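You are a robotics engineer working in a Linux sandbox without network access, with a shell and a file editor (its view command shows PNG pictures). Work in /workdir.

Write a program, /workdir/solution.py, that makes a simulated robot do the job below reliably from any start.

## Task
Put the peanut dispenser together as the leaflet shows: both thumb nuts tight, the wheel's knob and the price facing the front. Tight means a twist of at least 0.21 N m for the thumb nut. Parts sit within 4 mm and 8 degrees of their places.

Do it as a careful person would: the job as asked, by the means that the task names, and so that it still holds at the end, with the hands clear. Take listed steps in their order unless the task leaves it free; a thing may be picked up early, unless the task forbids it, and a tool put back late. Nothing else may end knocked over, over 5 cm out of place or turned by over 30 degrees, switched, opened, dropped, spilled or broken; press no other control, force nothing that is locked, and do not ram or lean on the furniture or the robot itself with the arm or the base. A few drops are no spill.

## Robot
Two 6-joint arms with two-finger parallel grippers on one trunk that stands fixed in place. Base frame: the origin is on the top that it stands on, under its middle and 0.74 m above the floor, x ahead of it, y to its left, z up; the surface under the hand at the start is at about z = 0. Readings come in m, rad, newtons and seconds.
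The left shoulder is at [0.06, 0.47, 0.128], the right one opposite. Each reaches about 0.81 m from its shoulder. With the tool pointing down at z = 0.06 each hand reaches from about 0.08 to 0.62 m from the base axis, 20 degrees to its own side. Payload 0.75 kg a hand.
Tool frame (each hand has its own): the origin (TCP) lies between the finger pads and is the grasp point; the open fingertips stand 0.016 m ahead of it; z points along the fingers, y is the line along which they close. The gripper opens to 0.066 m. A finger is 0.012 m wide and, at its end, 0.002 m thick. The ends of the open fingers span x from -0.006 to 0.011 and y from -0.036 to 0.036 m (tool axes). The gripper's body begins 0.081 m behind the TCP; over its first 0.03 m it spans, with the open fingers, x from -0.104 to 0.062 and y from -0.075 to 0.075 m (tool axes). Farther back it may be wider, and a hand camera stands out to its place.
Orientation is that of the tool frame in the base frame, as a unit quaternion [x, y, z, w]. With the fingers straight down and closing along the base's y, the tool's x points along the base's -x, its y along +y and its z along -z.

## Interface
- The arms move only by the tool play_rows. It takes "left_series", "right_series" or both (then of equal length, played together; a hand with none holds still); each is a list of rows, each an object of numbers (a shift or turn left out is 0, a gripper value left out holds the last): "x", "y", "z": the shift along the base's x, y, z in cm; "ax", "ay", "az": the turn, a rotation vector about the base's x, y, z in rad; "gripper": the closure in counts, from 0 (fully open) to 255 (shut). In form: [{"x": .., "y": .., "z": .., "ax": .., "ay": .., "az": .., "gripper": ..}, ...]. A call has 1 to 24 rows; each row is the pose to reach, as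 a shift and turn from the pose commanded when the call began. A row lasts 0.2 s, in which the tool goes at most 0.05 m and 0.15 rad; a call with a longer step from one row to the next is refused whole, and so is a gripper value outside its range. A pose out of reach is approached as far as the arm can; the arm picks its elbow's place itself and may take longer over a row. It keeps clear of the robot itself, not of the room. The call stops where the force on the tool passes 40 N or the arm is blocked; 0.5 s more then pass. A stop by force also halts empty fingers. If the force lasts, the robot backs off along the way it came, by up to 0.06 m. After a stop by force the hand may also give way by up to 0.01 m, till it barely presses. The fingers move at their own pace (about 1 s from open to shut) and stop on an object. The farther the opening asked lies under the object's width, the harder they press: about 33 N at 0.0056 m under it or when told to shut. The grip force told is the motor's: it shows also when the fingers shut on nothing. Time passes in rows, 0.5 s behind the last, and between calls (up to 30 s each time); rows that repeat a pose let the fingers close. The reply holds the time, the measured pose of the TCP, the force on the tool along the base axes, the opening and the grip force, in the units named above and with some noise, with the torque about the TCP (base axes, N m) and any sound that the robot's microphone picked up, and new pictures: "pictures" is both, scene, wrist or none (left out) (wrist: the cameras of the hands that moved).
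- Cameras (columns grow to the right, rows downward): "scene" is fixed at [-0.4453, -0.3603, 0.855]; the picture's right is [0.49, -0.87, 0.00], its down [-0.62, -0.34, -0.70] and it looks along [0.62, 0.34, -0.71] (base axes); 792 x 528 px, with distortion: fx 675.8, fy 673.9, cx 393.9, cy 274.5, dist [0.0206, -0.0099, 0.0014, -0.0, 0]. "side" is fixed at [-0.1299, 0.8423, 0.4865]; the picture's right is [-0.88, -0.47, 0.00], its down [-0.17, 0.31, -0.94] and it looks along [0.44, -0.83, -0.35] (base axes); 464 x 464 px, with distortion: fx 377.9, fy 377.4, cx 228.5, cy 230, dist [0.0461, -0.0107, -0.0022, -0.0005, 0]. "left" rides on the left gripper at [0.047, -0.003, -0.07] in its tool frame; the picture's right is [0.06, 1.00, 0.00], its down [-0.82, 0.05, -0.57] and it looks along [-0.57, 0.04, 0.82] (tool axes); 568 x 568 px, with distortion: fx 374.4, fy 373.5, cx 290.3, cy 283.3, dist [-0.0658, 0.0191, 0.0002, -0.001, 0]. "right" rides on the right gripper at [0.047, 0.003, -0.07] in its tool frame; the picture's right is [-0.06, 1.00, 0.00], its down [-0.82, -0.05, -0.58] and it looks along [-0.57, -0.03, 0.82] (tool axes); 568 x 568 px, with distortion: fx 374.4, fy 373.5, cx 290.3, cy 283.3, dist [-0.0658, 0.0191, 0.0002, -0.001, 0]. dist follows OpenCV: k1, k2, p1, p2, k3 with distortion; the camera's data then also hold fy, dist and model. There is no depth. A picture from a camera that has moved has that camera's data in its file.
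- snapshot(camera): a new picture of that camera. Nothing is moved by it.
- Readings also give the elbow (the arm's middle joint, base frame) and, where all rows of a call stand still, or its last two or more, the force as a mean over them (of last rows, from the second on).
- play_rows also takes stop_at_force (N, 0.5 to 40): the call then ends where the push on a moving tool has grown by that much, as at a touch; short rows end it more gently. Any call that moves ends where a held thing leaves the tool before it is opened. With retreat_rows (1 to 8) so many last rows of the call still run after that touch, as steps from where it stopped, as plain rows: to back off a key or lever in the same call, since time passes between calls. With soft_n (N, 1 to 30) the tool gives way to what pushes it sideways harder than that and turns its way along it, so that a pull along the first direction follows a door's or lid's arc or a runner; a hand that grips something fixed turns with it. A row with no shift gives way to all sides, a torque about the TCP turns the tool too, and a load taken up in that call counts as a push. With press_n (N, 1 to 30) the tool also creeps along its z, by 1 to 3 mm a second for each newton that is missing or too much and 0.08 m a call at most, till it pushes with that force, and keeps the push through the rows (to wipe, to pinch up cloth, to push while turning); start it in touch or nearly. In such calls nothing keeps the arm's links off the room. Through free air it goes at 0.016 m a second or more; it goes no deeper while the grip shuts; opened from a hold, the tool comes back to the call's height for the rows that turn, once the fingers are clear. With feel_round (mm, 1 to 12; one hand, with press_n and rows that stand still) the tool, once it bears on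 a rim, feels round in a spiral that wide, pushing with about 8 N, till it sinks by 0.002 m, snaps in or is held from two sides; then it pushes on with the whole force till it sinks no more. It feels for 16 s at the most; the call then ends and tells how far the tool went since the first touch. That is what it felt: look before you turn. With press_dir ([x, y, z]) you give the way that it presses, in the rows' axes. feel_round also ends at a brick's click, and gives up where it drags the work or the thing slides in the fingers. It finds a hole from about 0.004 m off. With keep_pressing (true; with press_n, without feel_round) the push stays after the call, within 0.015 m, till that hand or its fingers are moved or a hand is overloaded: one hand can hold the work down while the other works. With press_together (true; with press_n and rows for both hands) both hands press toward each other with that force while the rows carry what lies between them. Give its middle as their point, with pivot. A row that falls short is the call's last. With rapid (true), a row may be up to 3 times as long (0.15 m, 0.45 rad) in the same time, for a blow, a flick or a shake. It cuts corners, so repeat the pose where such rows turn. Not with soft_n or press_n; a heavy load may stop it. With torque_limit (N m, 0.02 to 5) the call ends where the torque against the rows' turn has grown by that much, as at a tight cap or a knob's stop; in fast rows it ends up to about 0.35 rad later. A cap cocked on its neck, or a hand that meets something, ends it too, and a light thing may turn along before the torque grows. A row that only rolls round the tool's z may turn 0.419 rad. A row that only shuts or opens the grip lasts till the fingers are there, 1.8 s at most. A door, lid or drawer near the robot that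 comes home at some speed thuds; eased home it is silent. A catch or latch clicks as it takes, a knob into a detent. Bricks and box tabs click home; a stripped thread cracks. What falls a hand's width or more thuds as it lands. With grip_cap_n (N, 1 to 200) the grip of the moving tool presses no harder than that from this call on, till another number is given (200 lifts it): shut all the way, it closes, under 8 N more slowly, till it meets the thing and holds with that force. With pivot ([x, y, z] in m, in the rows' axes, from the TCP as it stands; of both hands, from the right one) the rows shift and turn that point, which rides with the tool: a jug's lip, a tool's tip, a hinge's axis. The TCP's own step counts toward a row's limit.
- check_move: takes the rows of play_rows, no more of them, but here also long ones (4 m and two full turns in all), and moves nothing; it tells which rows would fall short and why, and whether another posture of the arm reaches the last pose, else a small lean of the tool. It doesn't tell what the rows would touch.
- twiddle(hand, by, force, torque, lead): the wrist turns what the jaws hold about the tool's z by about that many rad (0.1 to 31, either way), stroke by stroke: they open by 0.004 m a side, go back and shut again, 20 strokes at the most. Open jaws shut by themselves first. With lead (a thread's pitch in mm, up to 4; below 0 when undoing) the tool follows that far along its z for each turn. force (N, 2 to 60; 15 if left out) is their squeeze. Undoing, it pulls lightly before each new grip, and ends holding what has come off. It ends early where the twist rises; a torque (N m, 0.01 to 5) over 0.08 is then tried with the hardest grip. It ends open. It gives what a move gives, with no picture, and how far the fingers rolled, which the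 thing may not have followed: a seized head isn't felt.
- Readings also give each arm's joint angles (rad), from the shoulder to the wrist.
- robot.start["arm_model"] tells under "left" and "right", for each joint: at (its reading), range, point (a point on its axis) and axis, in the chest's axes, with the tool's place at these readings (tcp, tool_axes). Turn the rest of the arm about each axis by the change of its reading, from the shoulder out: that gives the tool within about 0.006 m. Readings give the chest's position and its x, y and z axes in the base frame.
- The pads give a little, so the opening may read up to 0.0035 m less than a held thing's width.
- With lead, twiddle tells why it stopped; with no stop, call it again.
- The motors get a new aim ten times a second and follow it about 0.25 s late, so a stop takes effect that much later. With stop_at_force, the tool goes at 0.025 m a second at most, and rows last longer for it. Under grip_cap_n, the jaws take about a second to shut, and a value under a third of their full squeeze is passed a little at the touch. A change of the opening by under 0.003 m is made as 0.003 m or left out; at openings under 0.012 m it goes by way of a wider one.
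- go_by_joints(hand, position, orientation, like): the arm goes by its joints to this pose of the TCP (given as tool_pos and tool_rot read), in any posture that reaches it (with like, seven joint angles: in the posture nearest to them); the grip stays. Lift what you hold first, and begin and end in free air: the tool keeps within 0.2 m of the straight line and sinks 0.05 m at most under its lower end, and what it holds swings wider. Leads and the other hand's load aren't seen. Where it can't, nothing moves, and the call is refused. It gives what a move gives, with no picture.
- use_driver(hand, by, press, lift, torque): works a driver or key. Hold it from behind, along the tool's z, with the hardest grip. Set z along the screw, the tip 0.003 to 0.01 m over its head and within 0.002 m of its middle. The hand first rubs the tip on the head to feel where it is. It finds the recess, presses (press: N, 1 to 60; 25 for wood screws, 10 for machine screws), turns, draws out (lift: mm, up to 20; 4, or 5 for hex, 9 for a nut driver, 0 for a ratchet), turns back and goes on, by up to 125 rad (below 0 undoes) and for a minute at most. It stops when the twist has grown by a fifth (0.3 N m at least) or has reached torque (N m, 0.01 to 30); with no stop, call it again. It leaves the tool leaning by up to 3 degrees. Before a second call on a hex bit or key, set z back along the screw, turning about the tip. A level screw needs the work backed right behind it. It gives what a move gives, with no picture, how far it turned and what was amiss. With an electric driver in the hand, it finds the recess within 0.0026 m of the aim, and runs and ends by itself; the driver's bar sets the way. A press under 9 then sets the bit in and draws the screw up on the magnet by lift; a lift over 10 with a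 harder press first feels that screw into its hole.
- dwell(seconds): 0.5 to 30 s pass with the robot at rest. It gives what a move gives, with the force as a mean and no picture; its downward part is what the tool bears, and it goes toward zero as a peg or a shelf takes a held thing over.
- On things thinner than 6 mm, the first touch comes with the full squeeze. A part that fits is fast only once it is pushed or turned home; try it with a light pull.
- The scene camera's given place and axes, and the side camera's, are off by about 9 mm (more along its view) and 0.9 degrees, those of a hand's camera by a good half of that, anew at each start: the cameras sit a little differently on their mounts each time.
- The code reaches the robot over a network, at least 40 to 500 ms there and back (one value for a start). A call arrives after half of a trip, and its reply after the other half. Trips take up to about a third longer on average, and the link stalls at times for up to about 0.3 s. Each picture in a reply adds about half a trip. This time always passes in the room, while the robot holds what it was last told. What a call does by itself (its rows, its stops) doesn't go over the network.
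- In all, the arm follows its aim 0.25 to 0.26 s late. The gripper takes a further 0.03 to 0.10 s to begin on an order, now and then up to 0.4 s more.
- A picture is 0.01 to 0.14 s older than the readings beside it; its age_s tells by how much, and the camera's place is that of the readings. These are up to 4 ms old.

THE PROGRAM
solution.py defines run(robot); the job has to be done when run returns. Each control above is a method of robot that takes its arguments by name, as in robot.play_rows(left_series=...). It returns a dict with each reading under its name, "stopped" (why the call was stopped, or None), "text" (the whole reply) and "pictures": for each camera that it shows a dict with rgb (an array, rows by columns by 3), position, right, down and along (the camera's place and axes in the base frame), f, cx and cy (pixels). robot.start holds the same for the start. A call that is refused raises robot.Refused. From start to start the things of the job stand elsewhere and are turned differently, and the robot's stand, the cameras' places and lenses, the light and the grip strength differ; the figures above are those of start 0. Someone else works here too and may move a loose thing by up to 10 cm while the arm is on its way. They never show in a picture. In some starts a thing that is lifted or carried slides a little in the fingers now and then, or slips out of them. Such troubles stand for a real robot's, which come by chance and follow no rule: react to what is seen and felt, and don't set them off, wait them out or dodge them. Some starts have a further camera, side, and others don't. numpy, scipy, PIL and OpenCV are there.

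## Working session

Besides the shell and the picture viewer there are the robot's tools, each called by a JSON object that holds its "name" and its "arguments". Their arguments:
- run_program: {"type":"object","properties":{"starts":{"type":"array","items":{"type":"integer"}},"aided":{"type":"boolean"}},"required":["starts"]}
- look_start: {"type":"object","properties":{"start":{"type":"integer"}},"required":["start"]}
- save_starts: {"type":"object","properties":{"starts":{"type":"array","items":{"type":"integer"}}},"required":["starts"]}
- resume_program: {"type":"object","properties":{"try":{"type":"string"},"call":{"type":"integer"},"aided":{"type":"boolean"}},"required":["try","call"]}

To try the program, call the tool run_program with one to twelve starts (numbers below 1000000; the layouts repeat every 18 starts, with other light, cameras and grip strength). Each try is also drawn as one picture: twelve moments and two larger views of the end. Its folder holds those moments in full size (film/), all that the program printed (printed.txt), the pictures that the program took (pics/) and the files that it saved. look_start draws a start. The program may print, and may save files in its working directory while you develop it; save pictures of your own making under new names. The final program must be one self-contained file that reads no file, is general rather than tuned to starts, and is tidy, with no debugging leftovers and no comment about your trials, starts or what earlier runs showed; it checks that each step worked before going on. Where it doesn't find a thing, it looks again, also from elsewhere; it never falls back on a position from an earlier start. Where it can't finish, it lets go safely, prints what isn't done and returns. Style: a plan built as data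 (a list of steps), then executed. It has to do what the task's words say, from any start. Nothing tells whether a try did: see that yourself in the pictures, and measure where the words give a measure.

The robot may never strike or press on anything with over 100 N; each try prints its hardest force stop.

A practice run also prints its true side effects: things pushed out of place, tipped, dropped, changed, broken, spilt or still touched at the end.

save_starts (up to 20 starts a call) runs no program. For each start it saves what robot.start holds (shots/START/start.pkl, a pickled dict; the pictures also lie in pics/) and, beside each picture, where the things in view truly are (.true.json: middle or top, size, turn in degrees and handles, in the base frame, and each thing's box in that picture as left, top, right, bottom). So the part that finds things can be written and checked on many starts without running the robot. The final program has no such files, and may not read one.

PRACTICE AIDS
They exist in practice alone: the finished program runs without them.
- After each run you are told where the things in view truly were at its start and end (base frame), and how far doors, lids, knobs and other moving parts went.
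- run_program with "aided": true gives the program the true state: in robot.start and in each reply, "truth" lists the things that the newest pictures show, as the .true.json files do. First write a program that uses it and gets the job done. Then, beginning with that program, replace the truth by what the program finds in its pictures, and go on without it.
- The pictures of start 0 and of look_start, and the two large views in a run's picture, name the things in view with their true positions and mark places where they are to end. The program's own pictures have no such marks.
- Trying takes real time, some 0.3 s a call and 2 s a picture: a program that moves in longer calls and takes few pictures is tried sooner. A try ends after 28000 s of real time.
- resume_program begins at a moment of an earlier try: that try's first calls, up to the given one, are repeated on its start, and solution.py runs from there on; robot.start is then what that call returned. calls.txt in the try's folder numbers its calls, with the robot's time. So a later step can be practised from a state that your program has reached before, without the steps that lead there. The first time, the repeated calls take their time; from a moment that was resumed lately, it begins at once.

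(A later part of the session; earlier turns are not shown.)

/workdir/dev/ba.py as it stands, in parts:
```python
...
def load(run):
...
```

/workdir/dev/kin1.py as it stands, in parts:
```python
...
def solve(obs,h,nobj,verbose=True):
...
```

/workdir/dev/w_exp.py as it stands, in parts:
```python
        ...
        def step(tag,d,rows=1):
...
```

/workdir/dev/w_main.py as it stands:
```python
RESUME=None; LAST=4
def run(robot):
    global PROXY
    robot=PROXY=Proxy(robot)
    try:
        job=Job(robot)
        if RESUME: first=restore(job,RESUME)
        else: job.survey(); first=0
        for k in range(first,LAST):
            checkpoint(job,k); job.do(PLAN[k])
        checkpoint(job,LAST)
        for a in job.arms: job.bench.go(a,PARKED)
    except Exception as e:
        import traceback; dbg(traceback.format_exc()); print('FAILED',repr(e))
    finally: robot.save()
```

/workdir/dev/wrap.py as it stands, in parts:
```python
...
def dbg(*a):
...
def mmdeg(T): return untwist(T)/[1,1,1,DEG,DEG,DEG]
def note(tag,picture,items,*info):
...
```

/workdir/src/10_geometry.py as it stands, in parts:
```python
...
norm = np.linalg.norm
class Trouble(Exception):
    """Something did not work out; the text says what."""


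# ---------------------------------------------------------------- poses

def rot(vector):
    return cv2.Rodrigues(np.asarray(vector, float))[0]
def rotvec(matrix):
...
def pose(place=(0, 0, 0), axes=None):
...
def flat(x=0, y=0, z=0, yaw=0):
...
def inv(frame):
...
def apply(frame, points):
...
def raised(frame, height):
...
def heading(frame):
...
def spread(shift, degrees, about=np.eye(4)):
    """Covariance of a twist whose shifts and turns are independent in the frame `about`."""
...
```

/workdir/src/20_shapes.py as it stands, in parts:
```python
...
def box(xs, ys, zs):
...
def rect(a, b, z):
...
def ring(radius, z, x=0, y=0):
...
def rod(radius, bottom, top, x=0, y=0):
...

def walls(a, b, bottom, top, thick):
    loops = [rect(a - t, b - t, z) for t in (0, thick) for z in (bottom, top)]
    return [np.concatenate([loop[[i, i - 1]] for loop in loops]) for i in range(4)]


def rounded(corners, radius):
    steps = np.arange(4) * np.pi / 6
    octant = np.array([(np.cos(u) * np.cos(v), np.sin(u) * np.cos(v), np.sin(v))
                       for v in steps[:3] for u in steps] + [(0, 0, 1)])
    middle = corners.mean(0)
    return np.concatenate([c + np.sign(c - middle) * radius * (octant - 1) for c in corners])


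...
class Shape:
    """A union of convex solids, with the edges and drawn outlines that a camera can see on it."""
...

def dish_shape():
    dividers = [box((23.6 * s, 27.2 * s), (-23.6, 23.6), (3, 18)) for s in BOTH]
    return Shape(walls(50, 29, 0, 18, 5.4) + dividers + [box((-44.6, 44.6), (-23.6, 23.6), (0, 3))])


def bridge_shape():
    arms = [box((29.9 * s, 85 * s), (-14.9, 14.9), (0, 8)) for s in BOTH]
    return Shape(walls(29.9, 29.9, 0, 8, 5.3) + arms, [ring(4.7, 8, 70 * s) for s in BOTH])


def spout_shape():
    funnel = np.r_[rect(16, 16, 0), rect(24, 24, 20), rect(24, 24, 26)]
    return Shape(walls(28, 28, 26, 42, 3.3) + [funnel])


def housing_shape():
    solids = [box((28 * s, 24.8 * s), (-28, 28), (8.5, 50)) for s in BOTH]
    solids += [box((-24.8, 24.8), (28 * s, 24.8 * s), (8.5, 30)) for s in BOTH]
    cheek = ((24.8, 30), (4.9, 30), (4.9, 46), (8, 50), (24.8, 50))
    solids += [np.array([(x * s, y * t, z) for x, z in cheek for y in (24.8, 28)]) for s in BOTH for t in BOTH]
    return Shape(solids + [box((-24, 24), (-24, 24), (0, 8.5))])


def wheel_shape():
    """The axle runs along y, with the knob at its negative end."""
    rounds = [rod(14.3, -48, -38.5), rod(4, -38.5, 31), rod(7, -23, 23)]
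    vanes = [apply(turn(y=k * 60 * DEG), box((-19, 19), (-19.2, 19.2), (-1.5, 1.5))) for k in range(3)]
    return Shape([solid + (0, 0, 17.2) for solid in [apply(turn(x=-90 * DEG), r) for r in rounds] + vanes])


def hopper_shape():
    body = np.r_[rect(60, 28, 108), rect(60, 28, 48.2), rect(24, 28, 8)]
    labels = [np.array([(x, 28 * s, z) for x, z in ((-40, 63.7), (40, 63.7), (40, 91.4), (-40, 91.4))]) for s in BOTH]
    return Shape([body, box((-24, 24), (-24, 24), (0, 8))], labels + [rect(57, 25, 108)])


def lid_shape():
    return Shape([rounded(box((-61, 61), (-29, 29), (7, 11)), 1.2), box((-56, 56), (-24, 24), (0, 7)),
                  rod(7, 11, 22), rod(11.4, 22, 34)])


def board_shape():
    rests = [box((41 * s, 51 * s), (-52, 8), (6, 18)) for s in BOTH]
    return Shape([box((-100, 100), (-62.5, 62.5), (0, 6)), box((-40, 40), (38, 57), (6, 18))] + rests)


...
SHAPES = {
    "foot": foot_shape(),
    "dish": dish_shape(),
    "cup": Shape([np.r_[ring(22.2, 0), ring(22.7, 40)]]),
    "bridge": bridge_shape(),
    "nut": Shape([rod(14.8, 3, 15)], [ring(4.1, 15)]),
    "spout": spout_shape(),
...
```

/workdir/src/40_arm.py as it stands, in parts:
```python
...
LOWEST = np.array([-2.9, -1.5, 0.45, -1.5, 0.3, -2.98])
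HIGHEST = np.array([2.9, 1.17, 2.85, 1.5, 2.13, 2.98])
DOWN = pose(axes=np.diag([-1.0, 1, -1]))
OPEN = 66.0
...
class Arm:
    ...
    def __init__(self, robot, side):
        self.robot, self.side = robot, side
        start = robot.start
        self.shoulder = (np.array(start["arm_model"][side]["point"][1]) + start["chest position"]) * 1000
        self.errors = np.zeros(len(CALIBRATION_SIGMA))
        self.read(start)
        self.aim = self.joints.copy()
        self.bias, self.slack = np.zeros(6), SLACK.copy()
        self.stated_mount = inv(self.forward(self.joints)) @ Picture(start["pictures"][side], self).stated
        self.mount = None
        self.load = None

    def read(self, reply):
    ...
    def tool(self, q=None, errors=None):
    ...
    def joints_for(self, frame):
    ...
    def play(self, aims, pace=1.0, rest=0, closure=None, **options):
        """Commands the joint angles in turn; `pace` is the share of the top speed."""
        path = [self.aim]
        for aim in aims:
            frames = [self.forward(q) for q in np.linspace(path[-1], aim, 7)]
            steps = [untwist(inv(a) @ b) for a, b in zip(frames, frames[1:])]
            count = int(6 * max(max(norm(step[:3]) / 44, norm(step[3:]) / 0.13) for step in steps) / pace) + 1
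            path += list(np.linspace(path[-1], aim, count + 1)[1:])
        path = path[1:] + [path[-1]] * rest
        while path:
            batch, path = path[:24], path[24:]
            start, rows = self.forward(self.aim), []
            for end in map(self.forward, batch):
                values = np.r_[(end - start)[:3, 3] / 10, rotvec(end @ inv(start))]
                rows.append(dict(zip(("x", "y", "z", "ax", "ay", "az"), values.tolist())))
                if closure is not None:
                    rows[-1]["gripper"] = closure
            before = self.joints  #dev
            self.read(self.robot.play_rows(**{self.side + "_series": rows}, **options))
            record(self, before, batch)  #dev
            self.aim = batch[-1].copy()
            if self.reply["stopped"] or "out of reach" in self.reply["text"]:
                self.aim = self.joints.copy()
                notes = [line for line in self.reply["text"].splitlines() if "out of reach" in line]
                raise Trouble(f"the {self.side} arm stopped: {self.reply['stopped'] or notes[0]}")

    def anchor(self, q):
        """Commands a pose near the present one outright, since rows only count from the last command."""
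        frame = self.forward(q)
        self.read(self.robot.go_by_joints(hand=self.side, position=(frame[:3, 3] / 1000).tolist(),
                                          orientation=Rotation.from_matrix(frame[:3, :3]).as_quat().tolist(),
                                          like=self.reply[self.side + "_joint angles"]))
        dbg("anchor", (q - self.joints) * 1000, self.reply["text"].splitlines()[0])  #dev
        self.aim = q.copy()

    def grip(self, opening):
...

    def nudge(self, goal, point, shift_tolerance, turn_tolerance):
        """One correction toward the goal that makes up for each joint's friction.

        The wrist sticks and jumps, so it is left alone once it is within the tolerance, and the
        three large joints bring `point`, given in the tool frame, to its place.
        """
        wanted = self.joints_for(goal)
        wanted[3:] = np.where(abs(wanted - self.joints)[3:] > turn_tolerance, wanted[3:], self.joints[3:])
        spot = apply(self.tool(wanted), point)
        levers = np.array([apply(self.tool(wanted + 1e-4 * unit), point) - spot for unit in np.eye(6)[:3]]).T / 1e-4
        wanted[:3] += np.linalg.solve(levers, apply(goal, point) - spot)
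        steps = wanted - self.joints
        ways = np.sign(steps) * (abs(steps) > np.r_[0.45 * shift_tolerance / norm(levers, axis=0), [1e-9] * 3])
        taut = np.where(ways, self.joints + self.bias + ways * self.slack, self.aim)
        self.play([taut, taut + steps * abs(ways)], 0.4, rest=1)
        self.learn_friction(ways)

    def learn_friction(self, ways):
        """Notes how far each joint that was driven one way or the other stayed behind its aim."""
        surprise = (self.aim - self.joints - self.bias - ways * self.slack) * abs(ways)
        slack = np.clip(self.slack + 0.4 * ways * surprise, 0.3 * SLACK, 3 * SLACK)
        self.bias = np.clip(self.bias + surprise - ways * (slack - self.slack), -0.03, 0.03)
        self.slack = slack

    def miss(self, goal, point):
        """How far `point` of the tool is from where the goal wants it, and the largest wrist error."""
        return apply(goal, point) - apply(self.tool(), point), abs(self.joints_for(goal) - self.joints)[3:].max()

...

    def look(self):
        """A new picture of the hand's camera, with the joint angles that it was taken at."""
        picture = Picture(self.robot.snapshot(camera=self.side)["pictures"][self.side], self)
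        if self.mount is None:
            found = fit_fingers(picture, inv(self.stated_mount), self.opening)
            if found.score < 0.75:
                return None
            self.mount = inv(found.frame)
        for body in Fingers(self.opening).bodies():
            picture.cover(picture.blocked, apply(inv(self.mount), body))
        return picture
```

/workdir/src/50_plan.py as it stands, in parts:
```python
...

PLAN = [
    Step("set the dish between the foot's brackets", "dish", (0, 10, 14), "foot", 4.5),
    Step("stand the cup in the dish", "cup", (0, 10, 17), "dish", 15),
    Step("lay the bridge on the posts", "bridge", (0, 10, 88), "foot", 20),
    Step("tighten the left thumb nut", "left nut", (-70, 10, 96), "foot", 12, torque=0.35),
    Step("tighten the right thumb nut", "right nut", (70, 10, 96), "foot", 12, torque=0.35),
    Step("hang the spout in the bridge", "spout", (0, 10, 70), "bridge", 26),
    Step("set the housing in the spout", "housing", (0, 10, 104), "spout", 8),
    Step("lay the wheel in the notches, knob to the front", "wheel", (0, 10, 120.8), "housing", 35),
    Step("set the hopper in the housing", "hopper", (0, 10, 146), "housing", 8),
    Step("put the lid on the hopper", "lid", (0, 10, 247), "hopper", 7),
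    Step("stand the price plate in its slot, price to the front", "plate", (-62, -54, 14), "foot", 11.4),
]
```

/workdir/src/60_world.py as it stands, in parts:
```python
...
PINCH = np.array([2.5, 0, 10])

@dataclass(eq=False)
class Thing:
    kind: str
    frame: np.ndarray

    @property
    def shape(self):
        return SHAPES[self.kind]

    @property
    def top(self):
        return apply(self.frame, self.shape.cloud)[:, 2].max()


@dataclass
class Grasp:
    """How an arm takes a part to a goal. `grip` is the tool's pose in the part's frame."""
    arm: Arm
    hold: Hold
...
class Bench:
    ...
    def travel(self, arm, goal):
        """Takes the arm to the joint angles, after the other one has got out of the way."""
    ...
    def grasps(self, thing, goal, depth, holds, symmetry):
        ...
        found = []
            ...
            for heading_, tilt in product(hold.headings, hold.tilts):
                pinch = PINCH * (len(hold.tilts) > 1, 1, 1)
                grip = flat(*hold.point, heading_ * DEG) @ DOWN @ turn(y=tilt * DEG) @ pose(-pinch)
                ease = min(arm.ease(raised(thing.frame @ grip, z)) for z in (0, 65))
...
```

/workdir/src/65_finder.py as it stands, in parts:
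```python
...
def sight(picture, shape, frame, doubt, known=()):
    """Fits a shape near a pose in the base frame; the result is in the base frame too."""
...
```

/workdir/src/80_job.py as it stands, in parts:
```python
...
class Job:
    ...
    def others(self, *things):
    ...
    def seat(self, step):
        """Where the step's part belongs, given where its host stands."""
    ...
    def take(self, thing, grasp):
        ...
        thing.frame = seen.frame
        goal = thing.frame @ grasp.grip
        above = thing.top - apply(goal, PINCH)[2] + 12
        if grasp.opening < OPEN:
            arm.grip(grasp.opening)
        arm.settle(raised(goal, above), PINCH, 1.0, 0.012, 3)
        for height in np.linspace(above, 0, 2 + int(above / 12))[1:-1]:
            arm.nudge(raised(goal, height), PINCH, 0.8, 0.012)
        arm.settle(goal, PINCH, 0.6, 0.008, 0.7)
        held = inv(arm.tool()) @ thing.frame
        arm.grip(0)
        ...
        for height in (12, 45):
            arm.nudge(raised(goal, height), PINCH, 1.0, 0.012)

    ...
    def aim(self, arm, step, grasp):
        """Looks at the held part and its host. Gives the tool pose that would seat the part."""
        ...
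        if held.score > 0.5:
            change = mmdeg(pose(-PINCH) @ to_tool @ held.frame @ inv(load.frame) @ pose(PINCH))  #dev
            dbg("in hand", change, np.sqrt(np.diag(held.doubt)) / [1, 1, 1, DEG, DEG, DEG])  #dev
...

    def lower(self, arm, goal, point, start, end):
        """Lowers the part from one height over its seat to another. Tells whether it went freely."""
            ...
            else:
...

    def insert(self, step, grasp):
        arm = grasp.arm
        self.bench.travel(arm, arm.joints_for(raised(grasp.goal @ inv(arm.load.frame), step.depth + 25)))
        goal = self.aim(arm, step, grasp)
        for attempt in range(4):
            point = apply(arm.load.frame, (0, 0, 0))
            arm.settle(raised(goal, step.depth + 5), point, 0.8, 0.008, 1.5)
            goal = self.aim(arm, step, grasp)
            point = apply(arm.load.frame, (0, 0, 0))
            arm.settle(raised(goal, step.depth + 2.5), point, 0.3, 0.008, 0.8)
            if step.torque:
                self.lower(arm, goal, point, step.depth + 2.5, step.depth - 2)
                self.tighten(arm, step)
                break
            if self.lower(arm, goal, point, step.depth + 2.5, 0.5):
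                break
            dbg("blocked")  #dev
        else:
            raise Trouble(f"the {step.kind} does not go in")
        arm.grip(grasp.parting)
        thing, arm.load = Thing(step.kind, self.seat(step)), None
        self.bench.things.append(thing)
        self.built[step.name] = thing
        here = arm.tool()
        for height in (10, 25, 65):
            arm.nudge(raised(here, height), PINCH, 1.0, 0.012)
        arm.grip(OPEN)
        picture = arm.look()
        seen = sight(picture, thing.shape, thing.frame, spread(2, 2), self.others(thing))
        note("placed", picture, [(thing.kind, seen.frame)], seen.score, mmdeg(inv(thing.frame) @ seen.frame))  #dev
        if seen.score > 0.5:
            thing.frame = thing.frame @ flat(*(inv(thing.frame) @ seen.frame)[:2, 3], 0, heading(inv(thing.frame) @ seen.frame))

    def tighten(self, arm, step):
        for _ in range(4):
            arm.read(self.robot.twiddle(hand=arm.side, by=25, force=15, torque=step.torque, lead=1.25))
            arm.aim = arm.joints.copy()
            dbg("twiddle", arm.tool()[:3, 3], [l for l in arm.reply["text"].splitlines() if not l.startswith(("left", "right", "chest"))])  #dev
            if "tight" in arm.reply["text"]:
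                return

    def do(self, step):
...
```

View /workdir/v/a.jpg

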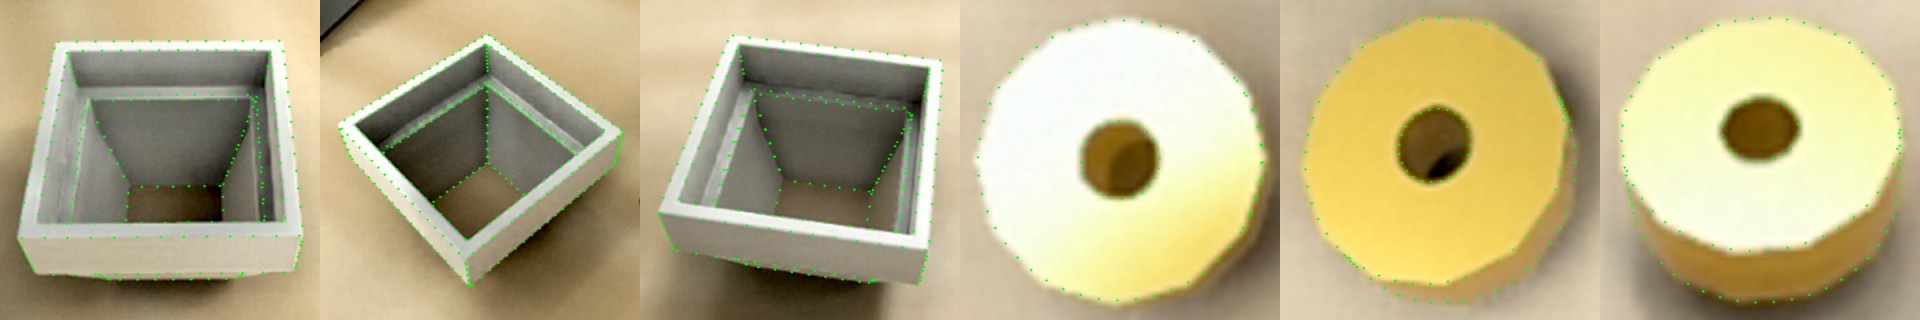

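```bash
cd /workdir && python - <<'E'
p='src/20_shapes.py'; s=open(p).read()
def rep(a,b,new):
    global s
    i=s.index(a); j=s.index(b,i); s=s[:i]+new+s[j:]
rep('def walls(','def rounded','''def sides(*loops):
    """The four walls that lie between these rectangles."""
    return [np.concatenate([loop[[i, i - 1]] for loop in loops]) for i in range(4)]


def walls(a, b, bottom, top, thick):
    return sides(*(rect(a - t, b - t, z) for t in (0, thick) for z in (bottom, top)))


''')
rep('def dish_shape','def bridge_shape','''def dish_shape():
    rim = sides(*(rect(a, b, z) for a, b in ((50, 29), (47.1, 23.6)) for z in (0, 18)))
    dividers = [box((23.6 * s, 27.1 * s), (-23.6, 23.6), (4, 18)) for s in BOTH]
    return Shape(rim + dividers + [box((-47.1, 47.1), (-23.6, 23.6), (0, 4))])


''')
rep('def spout_shape','def housing_shape','''def spout_shape():
    funnel = sides(rect(24, 24, 27), rect(21.7, 21.7, 27), rect(16.3, 16.3, 0), rect(13.5, 13.5, 0))
    return Shape(walls(28, 28, 26, 42, 3.3) + walls(25, 25, 26, 29, 3.3) + funnel)


''')
s=s.replace("    return Shape(solids + [box((-24, 24), (-24, 24), (0, 8.5))])","    return Shape(solids + walls(24.9, 24.9, 0, 8.5, 3.9))")
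s=s.replace("rounds = [rod(14.3, -48, -38.5), rod(4, -38.5, 31), rod(7, -23, 23)]","rounds = [rod(14.3, -47.3, -38.3), rod(4, -38.3, 31.4), rod(7, -22.3, 22.3)]")
rep('def hopper_shape','def board_shape','''def hopper_shape():
    profile = ((60, 108), (60, 48.2), (24, 8))
    faces = [np.array([(x * u, y * s, z) for x, z in profile for u in BOTH for y in (25, 28)]) for s in BOTH]
    ends = [np.array([((x - t) * s, y, z) for x, z in profile[k:k + 2] for t in (0, 3) for y in (-25, 25)])
            for s in BOTH for k in (0, 1)]
    labels = [np.array([(x, 28 * s, z) for x, z in ((-40, 63.7), (40, 63.7), (40, 91.4), (-40, 91.4))]) for s in BOTH]
    return Shape(faces + ends + walls(24, 25, 0, 8, 3.5), labels)


def lid_shape():
    return Shape([rounded(box((-61, 61), (-29, 29), (8, 12)), 1.2), box((-56, 56), (-24, 24), (0, 8)),
                  rod(7.5, 12, 21.5), rod(11.4, 21.5, 33.2)])


''')
s=s.replace('"cup": Shape([np.r_[ring(22.2, 0), ring(22.7, 40)]]),','"cup": Shape([np.r_[ring(21, 2), ring(22.5, 40)]], [ring(21.5, 40)]),')
s=s.replace('rod(14.8, 3, 15)','rod(14.8, 4, 15)')
open(p,'w').write(s)

p='src/50_plan.py'; s=open(p).read()
rep('@dataclass\nclass Step','\n\n\nPLAN','''@dataclass
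class Step:
    """One step of the leaflet. `seat` is the part's place in the frame of the foot, whose front is -y.

    The part enters its `host` at `depth` over the seat; from `snug` over it there is under `play` to either side.
    """
    text: str
    name: str
    seat: tuple
    host: str
    depth: float
    snug: float
    play: float
    torque: float = 0.0

    @property
    def kind(self):
        return self.name.split()[-1]''')
s=s[:s.index('PLAN = [')]+'''PLAN = [
    Step("set the dish between the foot's brackets", "dish", (0, 10, 14), "foot", 4.5, 4.5, 0.8),
    Step("stand the cup in the dish", "cup", (0, 10, 18), "dish", 14, 13, 1.2),
    Step("lay the bridge on the posts", "bridge", (0, 10, 88), "foot", 20, 18.5, 0.8),
    Step("tighten the left thumb nut", "left nut", (-70, 10, 96), "foot", 12, 11.5, 0.8, torque=0.35),
    Step("tighten the right thumb nut", "right nut", (70, 10, 96), "foot", 12, 11.5, 0.8, torque=0.35),
    Step("hang the spout in the bridge", "spout", (0, 10, 70), "bridge", 26, 4, 1.5),
    Step("set the housing in the spout", "housing", (0, 10, 104), "spout", 8, 8, 0.8),
    Step("lay the wheel in the notches, knob to the front", "wheel", (0, 10, 120.8), "housing", 35, 19, 1.0),
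    Step("set the hopper in the housing", "hopper", (0, 10, 146), "housing", 8, 8, 0.8),
    Step("put the lid on the hopper", "lid", (0, 10, 246), "hopper", 8, 8, 0.8),
    Step("stand the price plate in its slot, price to the front", "plate", (-62, -54, 14), "foot", 11.4, 11, 0.8),
]


'''
open(p,'w').write(s)

p='src/40_arm.py'; s=open(p).read()
rep('            if self.reply["stopped"] or "out of reach"','    def anchor','''            if self.reply["stopped"] or "out of reach" in self.reply["text"]:
                self.aim, self.anchored = self.joints.copy(), False
                notes = [line for line in self.reply["text"].splitlines() if "out of reach" in line]
                raise Stop(f"the {self.side} arm stopped: {self.reply['stopped'] or notes[0]}")

''')
s=s.replace('''        self.aim = q.copy()
''','''        self.aim, self.anchored = q.copy(), True
''')
s=s.replace("        self.aim = self.joints.copy()\n        self.bias","        self.aim, self.anchored = self.joints.copy(), False\n        self.bias")
rep('    def nudge(','    def learn_friction','''    def nudge(self, steps):
        """Moves each joint by its step, making up for its friction; those without a step are left alone."""
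        ways = np.sign(steps)
        taut = np.where(ways, self.joints + self.bias + ways * self.slack, self.aim)
        self.play([taut, taut + ways * np.maximum(abs(steps), 0.0012)], 0.4, rest=1)
        self.learn_friction(ways)

''')
rep('    def miss(','    def look(','''    def steps_to(self, goal, point, tolerance, span=30, tilt=0.011):
        """The joint steps that take `point` of the tool to where the goal has it, less those too small to matter.

        The wrist sticks and jumps, so it is left alone within `tilt`, and the other joints make up for it.
        A turn about the vertical counts by how far it moves something `span` away.
        """
        def miss(q):
            frame = self.tool(q)
            return np.r_[apply(goal, point) - apply(frame, point), span * rotvec(goal @ inv(frame))[2]]

        wanted, free = self.joints_for(goal), [0, 1, 2, 5]
        wanted[3:5] = np.where(abs(wanted - self.joints)[3:5] > tilt, wanted[3:5], self.joints[3:5])
        levers = np.array([miss(wanted) - miss(wanted + 1e-4 * unit) for unit in np.eye(6)[free]]).T / 1e-4
        wanted[free] += np.linalg.solve(levers, miss(wanted))
        steps = wanted - self.joints
        sideways = norm(levers - np.outer(levers[:, 1], levers[2] / levers[2, 1]), axis=0)
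        self.residue = sideways * steps[free]  #dev
        steps[[0, 2, 5]] *= (sideways * abs(steps[free]) > tolerance)[[0, 2, 3]]
        return steps

    def height(self, point):
        return apply(self.tool(), point)[2]

    def radius(self, point):
        """How far the point sinks for each rad of the shoulder."""
        return norm((apply(self.tool(), point) - self.shoulder)[:2])

    def glide(self, goal, point=np.zeros(3)):
        self.nudge(self.steps_to(goal, point, 0.5))

    def poise(self, goal, point, tolerance, lift, span=30, tries=30):
        """Comes to rest where a swing of the shoulder alone, by `lift` downward, will reach the goal.

        One joint alone moves the hand truly, whereas several together make it wander by a millimetre.
        """
        for _ in range(tries):
            steps = self.steps_to(goal, point, tolerance, span)
            steps[1] -= lift / self.radius(point)
            above = self.height(point) - apply(goal, point)[2] - lift
            dbg("      poise", self.residue, above, steps * 1000, self.bias * 1000, self.slack * 1000)  #dev
            if abs(above) < 2 and abs(steps[1]) * self.radius(point) < 2.5:
                steps[1] = 0
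            if not steps.any():
                return True
            self.nudge(steps)
        return False

    def lower(self, goal, point, swing=0.0, stride=3.5):
        """Lowers `point` to the goal with a push of a few newtons at most, and tells how much is left.

        The first `swing` of the way is the shoulder's alone.
        """
        friction, floor, stalls = (self.bias, self.slack), apply(goal, point)[2], 0
        left = start = self.height(point) - floor
        while left > 0.5 and stalls < 3:
            if start - left < swing:
                steps = np.eye(6)[1] * min(left, stride) / self.radius(point)
            else:
                steps = self.steps_to(raised(goal, max(0, left - stride)), point, 0.4, tilt=0.02)
            steps[1] = max(0, steps[1]) + stalls * 0.003
            self.nudge(steps)
            before, left = left, self.height(point) - floor
            stalls = stalls + 1 if before - left < 0.3 * min(before, stride) else 0
            dbg("      lower", left, (apply(goal, point) - apply(self.tool(), point))[:2], steps * 1000, self.reply[self.side + "_contact_force"])  #dev
            self.bias, self.slack = friction
        return left

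''')
open(p,'w').write(s)

p='src/10_geometry.py'; s=open(p).read()
s=s.replace('''    """Something did not work out; the text says what."""
''','''    """Something did not work out; the text says what."""


class Stop(Trouble):
    """A move was cut short."""
''')
open(p,'w').write(s)

p='src/60_world.py'; s=open(p).read()
s=s.replace('''                pinch = PINCH * (len(hold.tilts) > 1, 1, 1)
''','').replace('pose(-pinch)','pose(-PINCH)')
open(p,'w').write(s)

p='src/80_job.py'; s=open(p).read()
rep('        goal = thing.frame @ grasp.grip\n','        held = inv(arm.tool())','''        goal = thing.frame @ grasp.grip
        above = thing.top - apply(goal, PINCH)[2] + 9
        if grasp.opening < OPEN:
            arm.grip(grasp.opening)
        arm.poise(raised(goal, above), PINCH, 0.8, 3, tries=8)
        arm.lower(raised(goal, 4), PINCH, stride=8)
        arm.poise(goal, PINCH, 0.5, 3, tries=8)
        arm.lower(goal, PINCH, swing=10)
''')
s=s.replace("            arm.nudge(raised(goal, height), PINCH, 1.0, 0.012)","            arm.glide(raised(goal, height), PINCH)")
rep('    def lower(','    def do(','''    def insert(self, step, grasp):
        arm = grasp.arm
        self.bench.travel(arm, arm.joints_for(raised(grasp.goal @ inv(arm.load.frame), step.depth + 25)))
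        goal = self.aim(arm, step, grasp)
        span = max(20, arm.load.shape.high[0])
        for attempt in range(6):
            point = arm.load.frame[:3, 3]
            arm.poise(raised(goal, step.depth + 2), point, 0.8, 4, span, tries=8)
            goal = self.aim(arm, step, grasp)
            point = arm.load.frame[:3, 3]
            if step.snug < step.depth - 2:
                arm.poise(raised(goal, step.depth), point, 0.8, 4, span, tries=8)
                arm.lower(raised(goal, step.snug + 4), point)
            arm.poise(raised(goal, step.snug - 0.5), point, step.play / 3.5, 4, span)
            swing = arm.height(point) - apply(goal, point)[2] - step.snug + 2.5
            left = arm.lower(raised(goal, 6 if step.torque else -0.3), point, swing) + (6 if step.torque else -0.3)
            dbg("ATTEMPT", step.name, attempt, left)  #dev
            if left < step.snug - 2.5:
                break
        else:
            raise Trouble(f"the {step.kind} does not go in")
        self.aim(arm, step, grasp)
        arm.grip(grasp.parting)
        thing, arm.load = Thing(step.kind, self.seat(step)), None
        if step.torque:
            self.tighten(arm, step, goal @ pose(point), left)
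        self.bench.things.append(thing)
        self.built[step.name] = thing
        here = arm.tool()
        for height in (10, 25, 65):
            arm.glide(raised(here, height), PINCH)
        if not arm.anchored:
            arm.anchor(arm.joints)
        arm.grip(OPEN)
        picture = arm.look()
        seen = sight(picture, thing.shape, thing.frame, spread(2, 2), self.others(thing))
        note("placed", picture, [(thing.kind, seen.frame)], seen.score, mmdeg(inv(thing.frame) @ seen.frame))  #dev
        if seen.score > 0.5:
            thing.frame = thing.frame @ flat(*(inv(thing.frame) @ seen.frame)[:2, 3], 0, heading(inv(thing.frame) @ seen.frame))

    def tighten(self, arm, step, seat, gap):
        """Screws down the nut that sits `gap` over its seat, with the open fingers round it."""
        roll, point, side = np.eye(6)[5], np.array([0, 0, 10.0]), arm.side
        for stroke in range(12):
            arm.play([arm.aim + roll * (LOWEST[5] + 0.05 - arm.aim[5])])
            goal = flat(*seat[:2, 3], seat[2, 3] + max(0, gap) + 9, heading(arm.tool() @ DOWN)) @ DOWN @ pose(-point)
            arm.poise(goal, point, 0.6, 0, 5, tries=8)
            picture = arm.look()  #dev
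            seen = sight(picture, SHAPES["nut"], flat(*seat[:2, 3], seat[2, 3] + max(0, gap)), spread((0.7, 0.7, 2), 1), self.others())  #dev
            note("stroke", picture, [("nut", seen.frame)], seen.score, seen.frame[:3, 3] - seat[:3, 3], gap)  #dev
            arm.grip(0)
            start = arm.joints[5]
            try:
                for end in (0, HIGHEST[5] - 0.05):
                    arm.play([arm.aim + roll * (end - arm.aim[5]) + np.eye(6)[1] * 0.6 / arm.radius(point)], torque_limit=0.15)
                    dbg("      roll", arm.joints[5], arm.opening, apply(arm.tool(), point) - apply(goal, point), arm.reply[side + "_ft_torque"], arm.reply[side + "_contact_force"])  #dev
            except Stop as stop:
                dbg("   ", stop, stroke, arm.joints[5] - start, arm.reply[side + "_ft_torque"], arm.reply["text"].splitlines()[-3:])  #dev
                for _ in range(14):
                    arm.play([arm.aim + roll * 0.03], rest=2)
                    dbg("      more", arm.aim[5], arm.joints[5], apply(arm.tool(), point) - apply(goal, point), arm.opening, arm.reply[side + "_ft_torque"], [l for l in arm.reply["text"].splitlines() if "sound" in l])  #dev
                    if abs(arm.reply[side + "_ft_torque"][2]) > 0.5:
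                        break
                arm.grip(42)
                return
            gap -= (arm.joints[5] - start) / (2 * np.pi) * 1.25
            arm.grip(42)

''')
open(p,'w').write(s)
E
sed -i 's/LAST=4/LAST=11/' dev/w_main.py; python dev/build.py dev/w_main.py; python dev/t3.py | cut -c1-150 | head -4
```

```text
1480 lines
0 dis:R0+10/0.7 cup:R0+0/0.0 bri:L0-30/1.0 nut:R0+0/0.8 nut:R0+0/0.5 spo:R0+10/0.8 hou:R0+0/0.0 whe:R0+20/0.9 hop:R0-10/0.3 lid:R0+10/0.6 pla:L0+30/1.
1 dis:L0+10/1.0 cup:R0+0/0.0 bri:L0+20/0.7 nut:L0+0/0.7 nut:R0+0/0.5 spo:R0+10/0.8 hou:R0+10/0.6 whe:R0+0/1.7 hop:R0-30/1.0 lid:R0+30/1.1 pla:L0+30/1.
2 dis:L0+10/1.5 cup:R0+0/0.0 bri:L0+30/1.0 nut:R0+0/0.8 nut:R0+0/0.5 spo:R0+0/0.4 hou:R0+0/0.0 whe:R0-20/0.7 hop:R0-10/0.3 lid:R0+10/0.6 pla:L0+30/1.1
3 dis:R0+10/0.7 cup:R0+0/0.0 bri:L0-30/1.0 nut:R0+0/0.8 nut:R0+0/0.5 spo:R0+0/0.4 hou:R0+0/0.0 whe:R0-20/0.7 hop:R0-10/0.3 lid:R0+10/0.6 pla:L0+30/1.1
```

{"name": "run_program", "arguments": {"starts": [2,3,8]}}

```text
start 2: the program ran to its end; ended at 1269 s after 682 calls; force stops 0; side effects: none; picture: runs/012_start2/film.png
truly, at the start (base frame, m): catch dish middle [0.373, 0.137, 0.009], turned 62.0 degrees; measuring cup middle [0.176, -0.228, 0.02], turned -8.0 degrees; dispenser bridge middle [0.207, 0.197, 0.022], turned -86.0 degrees; price plate middle [0.277, 0.202, 0.03], turned -86.0 degrees; dispenser spout middle [0.495, -0.169, 0.021], turned -108.0 degrees; wheel housing middle [0.159, -0.349, 0.025], turned -160.0 degrees; paddle wheel middle [0.267, -0.267, 0.017], turned -104.0 degrees; clear hopper middle [0.34, -0.401, 0.054], turned 112.0 degrees; hopper lid middle [0.213, -0.526, 0.017], turned -106.0 degrees; thumb nut middle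 [0.098, -0.009, 0.008], turned -58.0 degrees; thumb nut middle [0.178, -0.093, 0.008], turned 2.0 degrees; peanut case middle [0.555, -0.41, 0.065], turned -95.0 degrees; drying board middle [0.229, 0.198, 0.009], turned -86.0 degrees; dispenser leaflet middle [0.595, 0.152, 0.133], turned -87.0 degrees; dispenser foot middle [0.28, -0.08, 0.054], turned -90.0 degrees
truly, at the end (base frame, m): catch dish middle [0.289, -0.081, 0.023], turned 90.0 degrees; measuring cup middle [0.29, -0.082, 0.038], turned -102.0 degrees; dispenser bridge middle [0.289, -0.08, 0.092], turned -89.0 degrees; price plate middle [0.277, 0.202, 0.03], turned -86.0 degrees; dispenser spout middle [0.288, -0.08, 0.091], turned -89.0 degrees; wheel housing middle [0.159, -0.349, 0.025], turned -160.0 degrees; paddle wheel middle [0.267, -0.267, 0.017], turned -104.0 degrees; clear hopper middle [0.34, -0.401, 0.054], turned 112.0 degrees; hopper lid middle [0.213, -0.526, 0.017], turned -106.0 degrees; thumb nut middle [0.289, -0.151, 0.103], turned 139.0 degrees; thumb nut middle [0.288, -0.011, 0.103], turned -160.0 degrees; dispenser foot middle [0.279, -0.081, 0.054], turned -90.0 degrees; peanut case middle [0.555, -0.41, 0.065], turned -95.0 degrees; drying board middle [0.229, 0.198, 0.009], turned -86.0 degrees
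FAILED Stop("the right arm stopped: right hand out of reach, approached as far as the arm can: row 4 (row 4: the arm would meet the robot's body; short by 0.007 m and 0.0 rad)")

start 3: the program ran to its end; ended at 1218 s after 593 calls; force stops 1, the hardest at 40 N; side effects: nut spout is still touched; picture: runs/012_start3/film.png
truly, at the start (base frame, m): catch dish middle [0.088, 0.106, 0.009], turned -54.0 degrees; measuring cup middle [0.021, -0.231, 0.02], turned -41.0 degrees; dispenser bridge middle [0.27, 0.176, 0.022], turned -83.0 degrees; price plate middle [0.339, 0.185, 0.03], turned -83.0 degrees; dispenser spout middle [0.368, -0.265, 0.021], turned -107.0 degrees; wheel housing middle [0.48, -0.188, 0.025], turned -117.0 degrees; paddle wheel middle [0.266, -0.253, 0.017], turned 43.0 degrees; clear hopper middle [0.393, -0.417, 0.054], turned -89.0 degrees; hopper lid middle [0.228, -0.388, 0.017], turned -59.0 degrees; thumb nut middle [0.111, -0.007, 0.008], turned -45.0 degrees; thumb nut middle [0.113, -0.144, 0.008], turned 13.0 degrees; dispenser leaflet middle [0.528, 0.246, 0.133], turned -77.0 degrees; peanut case middle [0.555, -0.41, 0.065], turned -95.0 degrees; drying board middle [0.292, 0.179, 0.009], turned -83.0 degrees
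truly, at the end (base frame, m): 
FAILED Stop('the right arm stopped: stopped in row 3 (right hand): the force on the tool passed its limit at 40 N (the readings are from after the stop); the commanded pose is now the measured one')

start 8: the program ran to its end; ended at 326 s after 207 calls; force stops 0; side effects: nut dish is still touched; picture: runs/012_start8/film.png
truly, at the start (base frame, m): catch dish middle [0.117, 0.192, 0.009], turned 79.0 degrees; measuring cup middle [0.358, 0.137, 0.02], turned 169.0 degrees; dispenser bridge middle [0.218, 0.198, 0.022], turned -90.0 degrees; price plate middle [0.288, 0.198, 0.03], turned -90.0 degrees; dispenser spout middle [0.42, -0.029, 0.021], turned 127.0 degrees; wheel housing middle [0.141, -0.224, 0.025], turned 49.0 degrees; paddle wheel middle [0.283, -0.18, 0.017], turned -85.0 degrees; clear hopper middle [0.394, -0.258, 0.054], turned -98.0 degrees; hopper lid middle [0.271, -0.412, 0.017], turned -158.0 degrees; thumb nut middle [0.109, 0.001, 0.008], turned -108.0 degrees; thumb nut middle [0.166, -0.122, 0.008], turned -165.0 degrees; dispenser foot middle [0.28, -0.03, 0.054], turned -90.0 degrees; drying board middle [0.241, 0.198, 0.009], turned -90.0 degrees; peanut case middle [0.555, -0.36, 0.065], turned -95.0 degrees; dispenser leaflet middle [0.579, 0.24, 0.133], turned -91.0 degrees
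truly, at the end (base frame, m): catch dish middle [0.289, -0.029, 0.028], turned 90.0 degrees; measuring cup middle [0.358, 0.137, 0.02], turned 169.0 degrees; dispenser bridge middle [0.218, 0.198, 0.022], turned -90.0 degrees; price plate middle [0.288, 0.198, 0.03], turned -90.0 degrees; dispenser spout middle [0.42, -0.029, 0.021], turned 127.0 degrees; wheel housing middle [0.141, -0.224, 0.025], turned 49.0 degrees; paddle wheel middle [0.283, -0.18, 0.017], turned -85.0 degrees; clear hopper middle [0.394, -0.258, 0.054], turned -98.0 degrees; hopper lid middle [0.271, -0.412, 0.017], turned -158.0 degrees; thumb nut middle [0.109, 0.001, 0.008], turned -108.0 degrees; thumb nut middle [0.166, -0.122, 0.008], turned -165.0 degrees; dispenser foot middle [0.28, -0.03, 0.054], turned -90.0 degrees; drying board middle [0.241, 0.198, 0.009], turned -90.0 degrees; dispenser leaflet middle [0.579, 0.24, 0.133], turned -91.0 degrees; peanut case middle [0.555, -0.36, 0.065], turned -95.0 degrees
FAILED Trouble('the dish does not go in')
```

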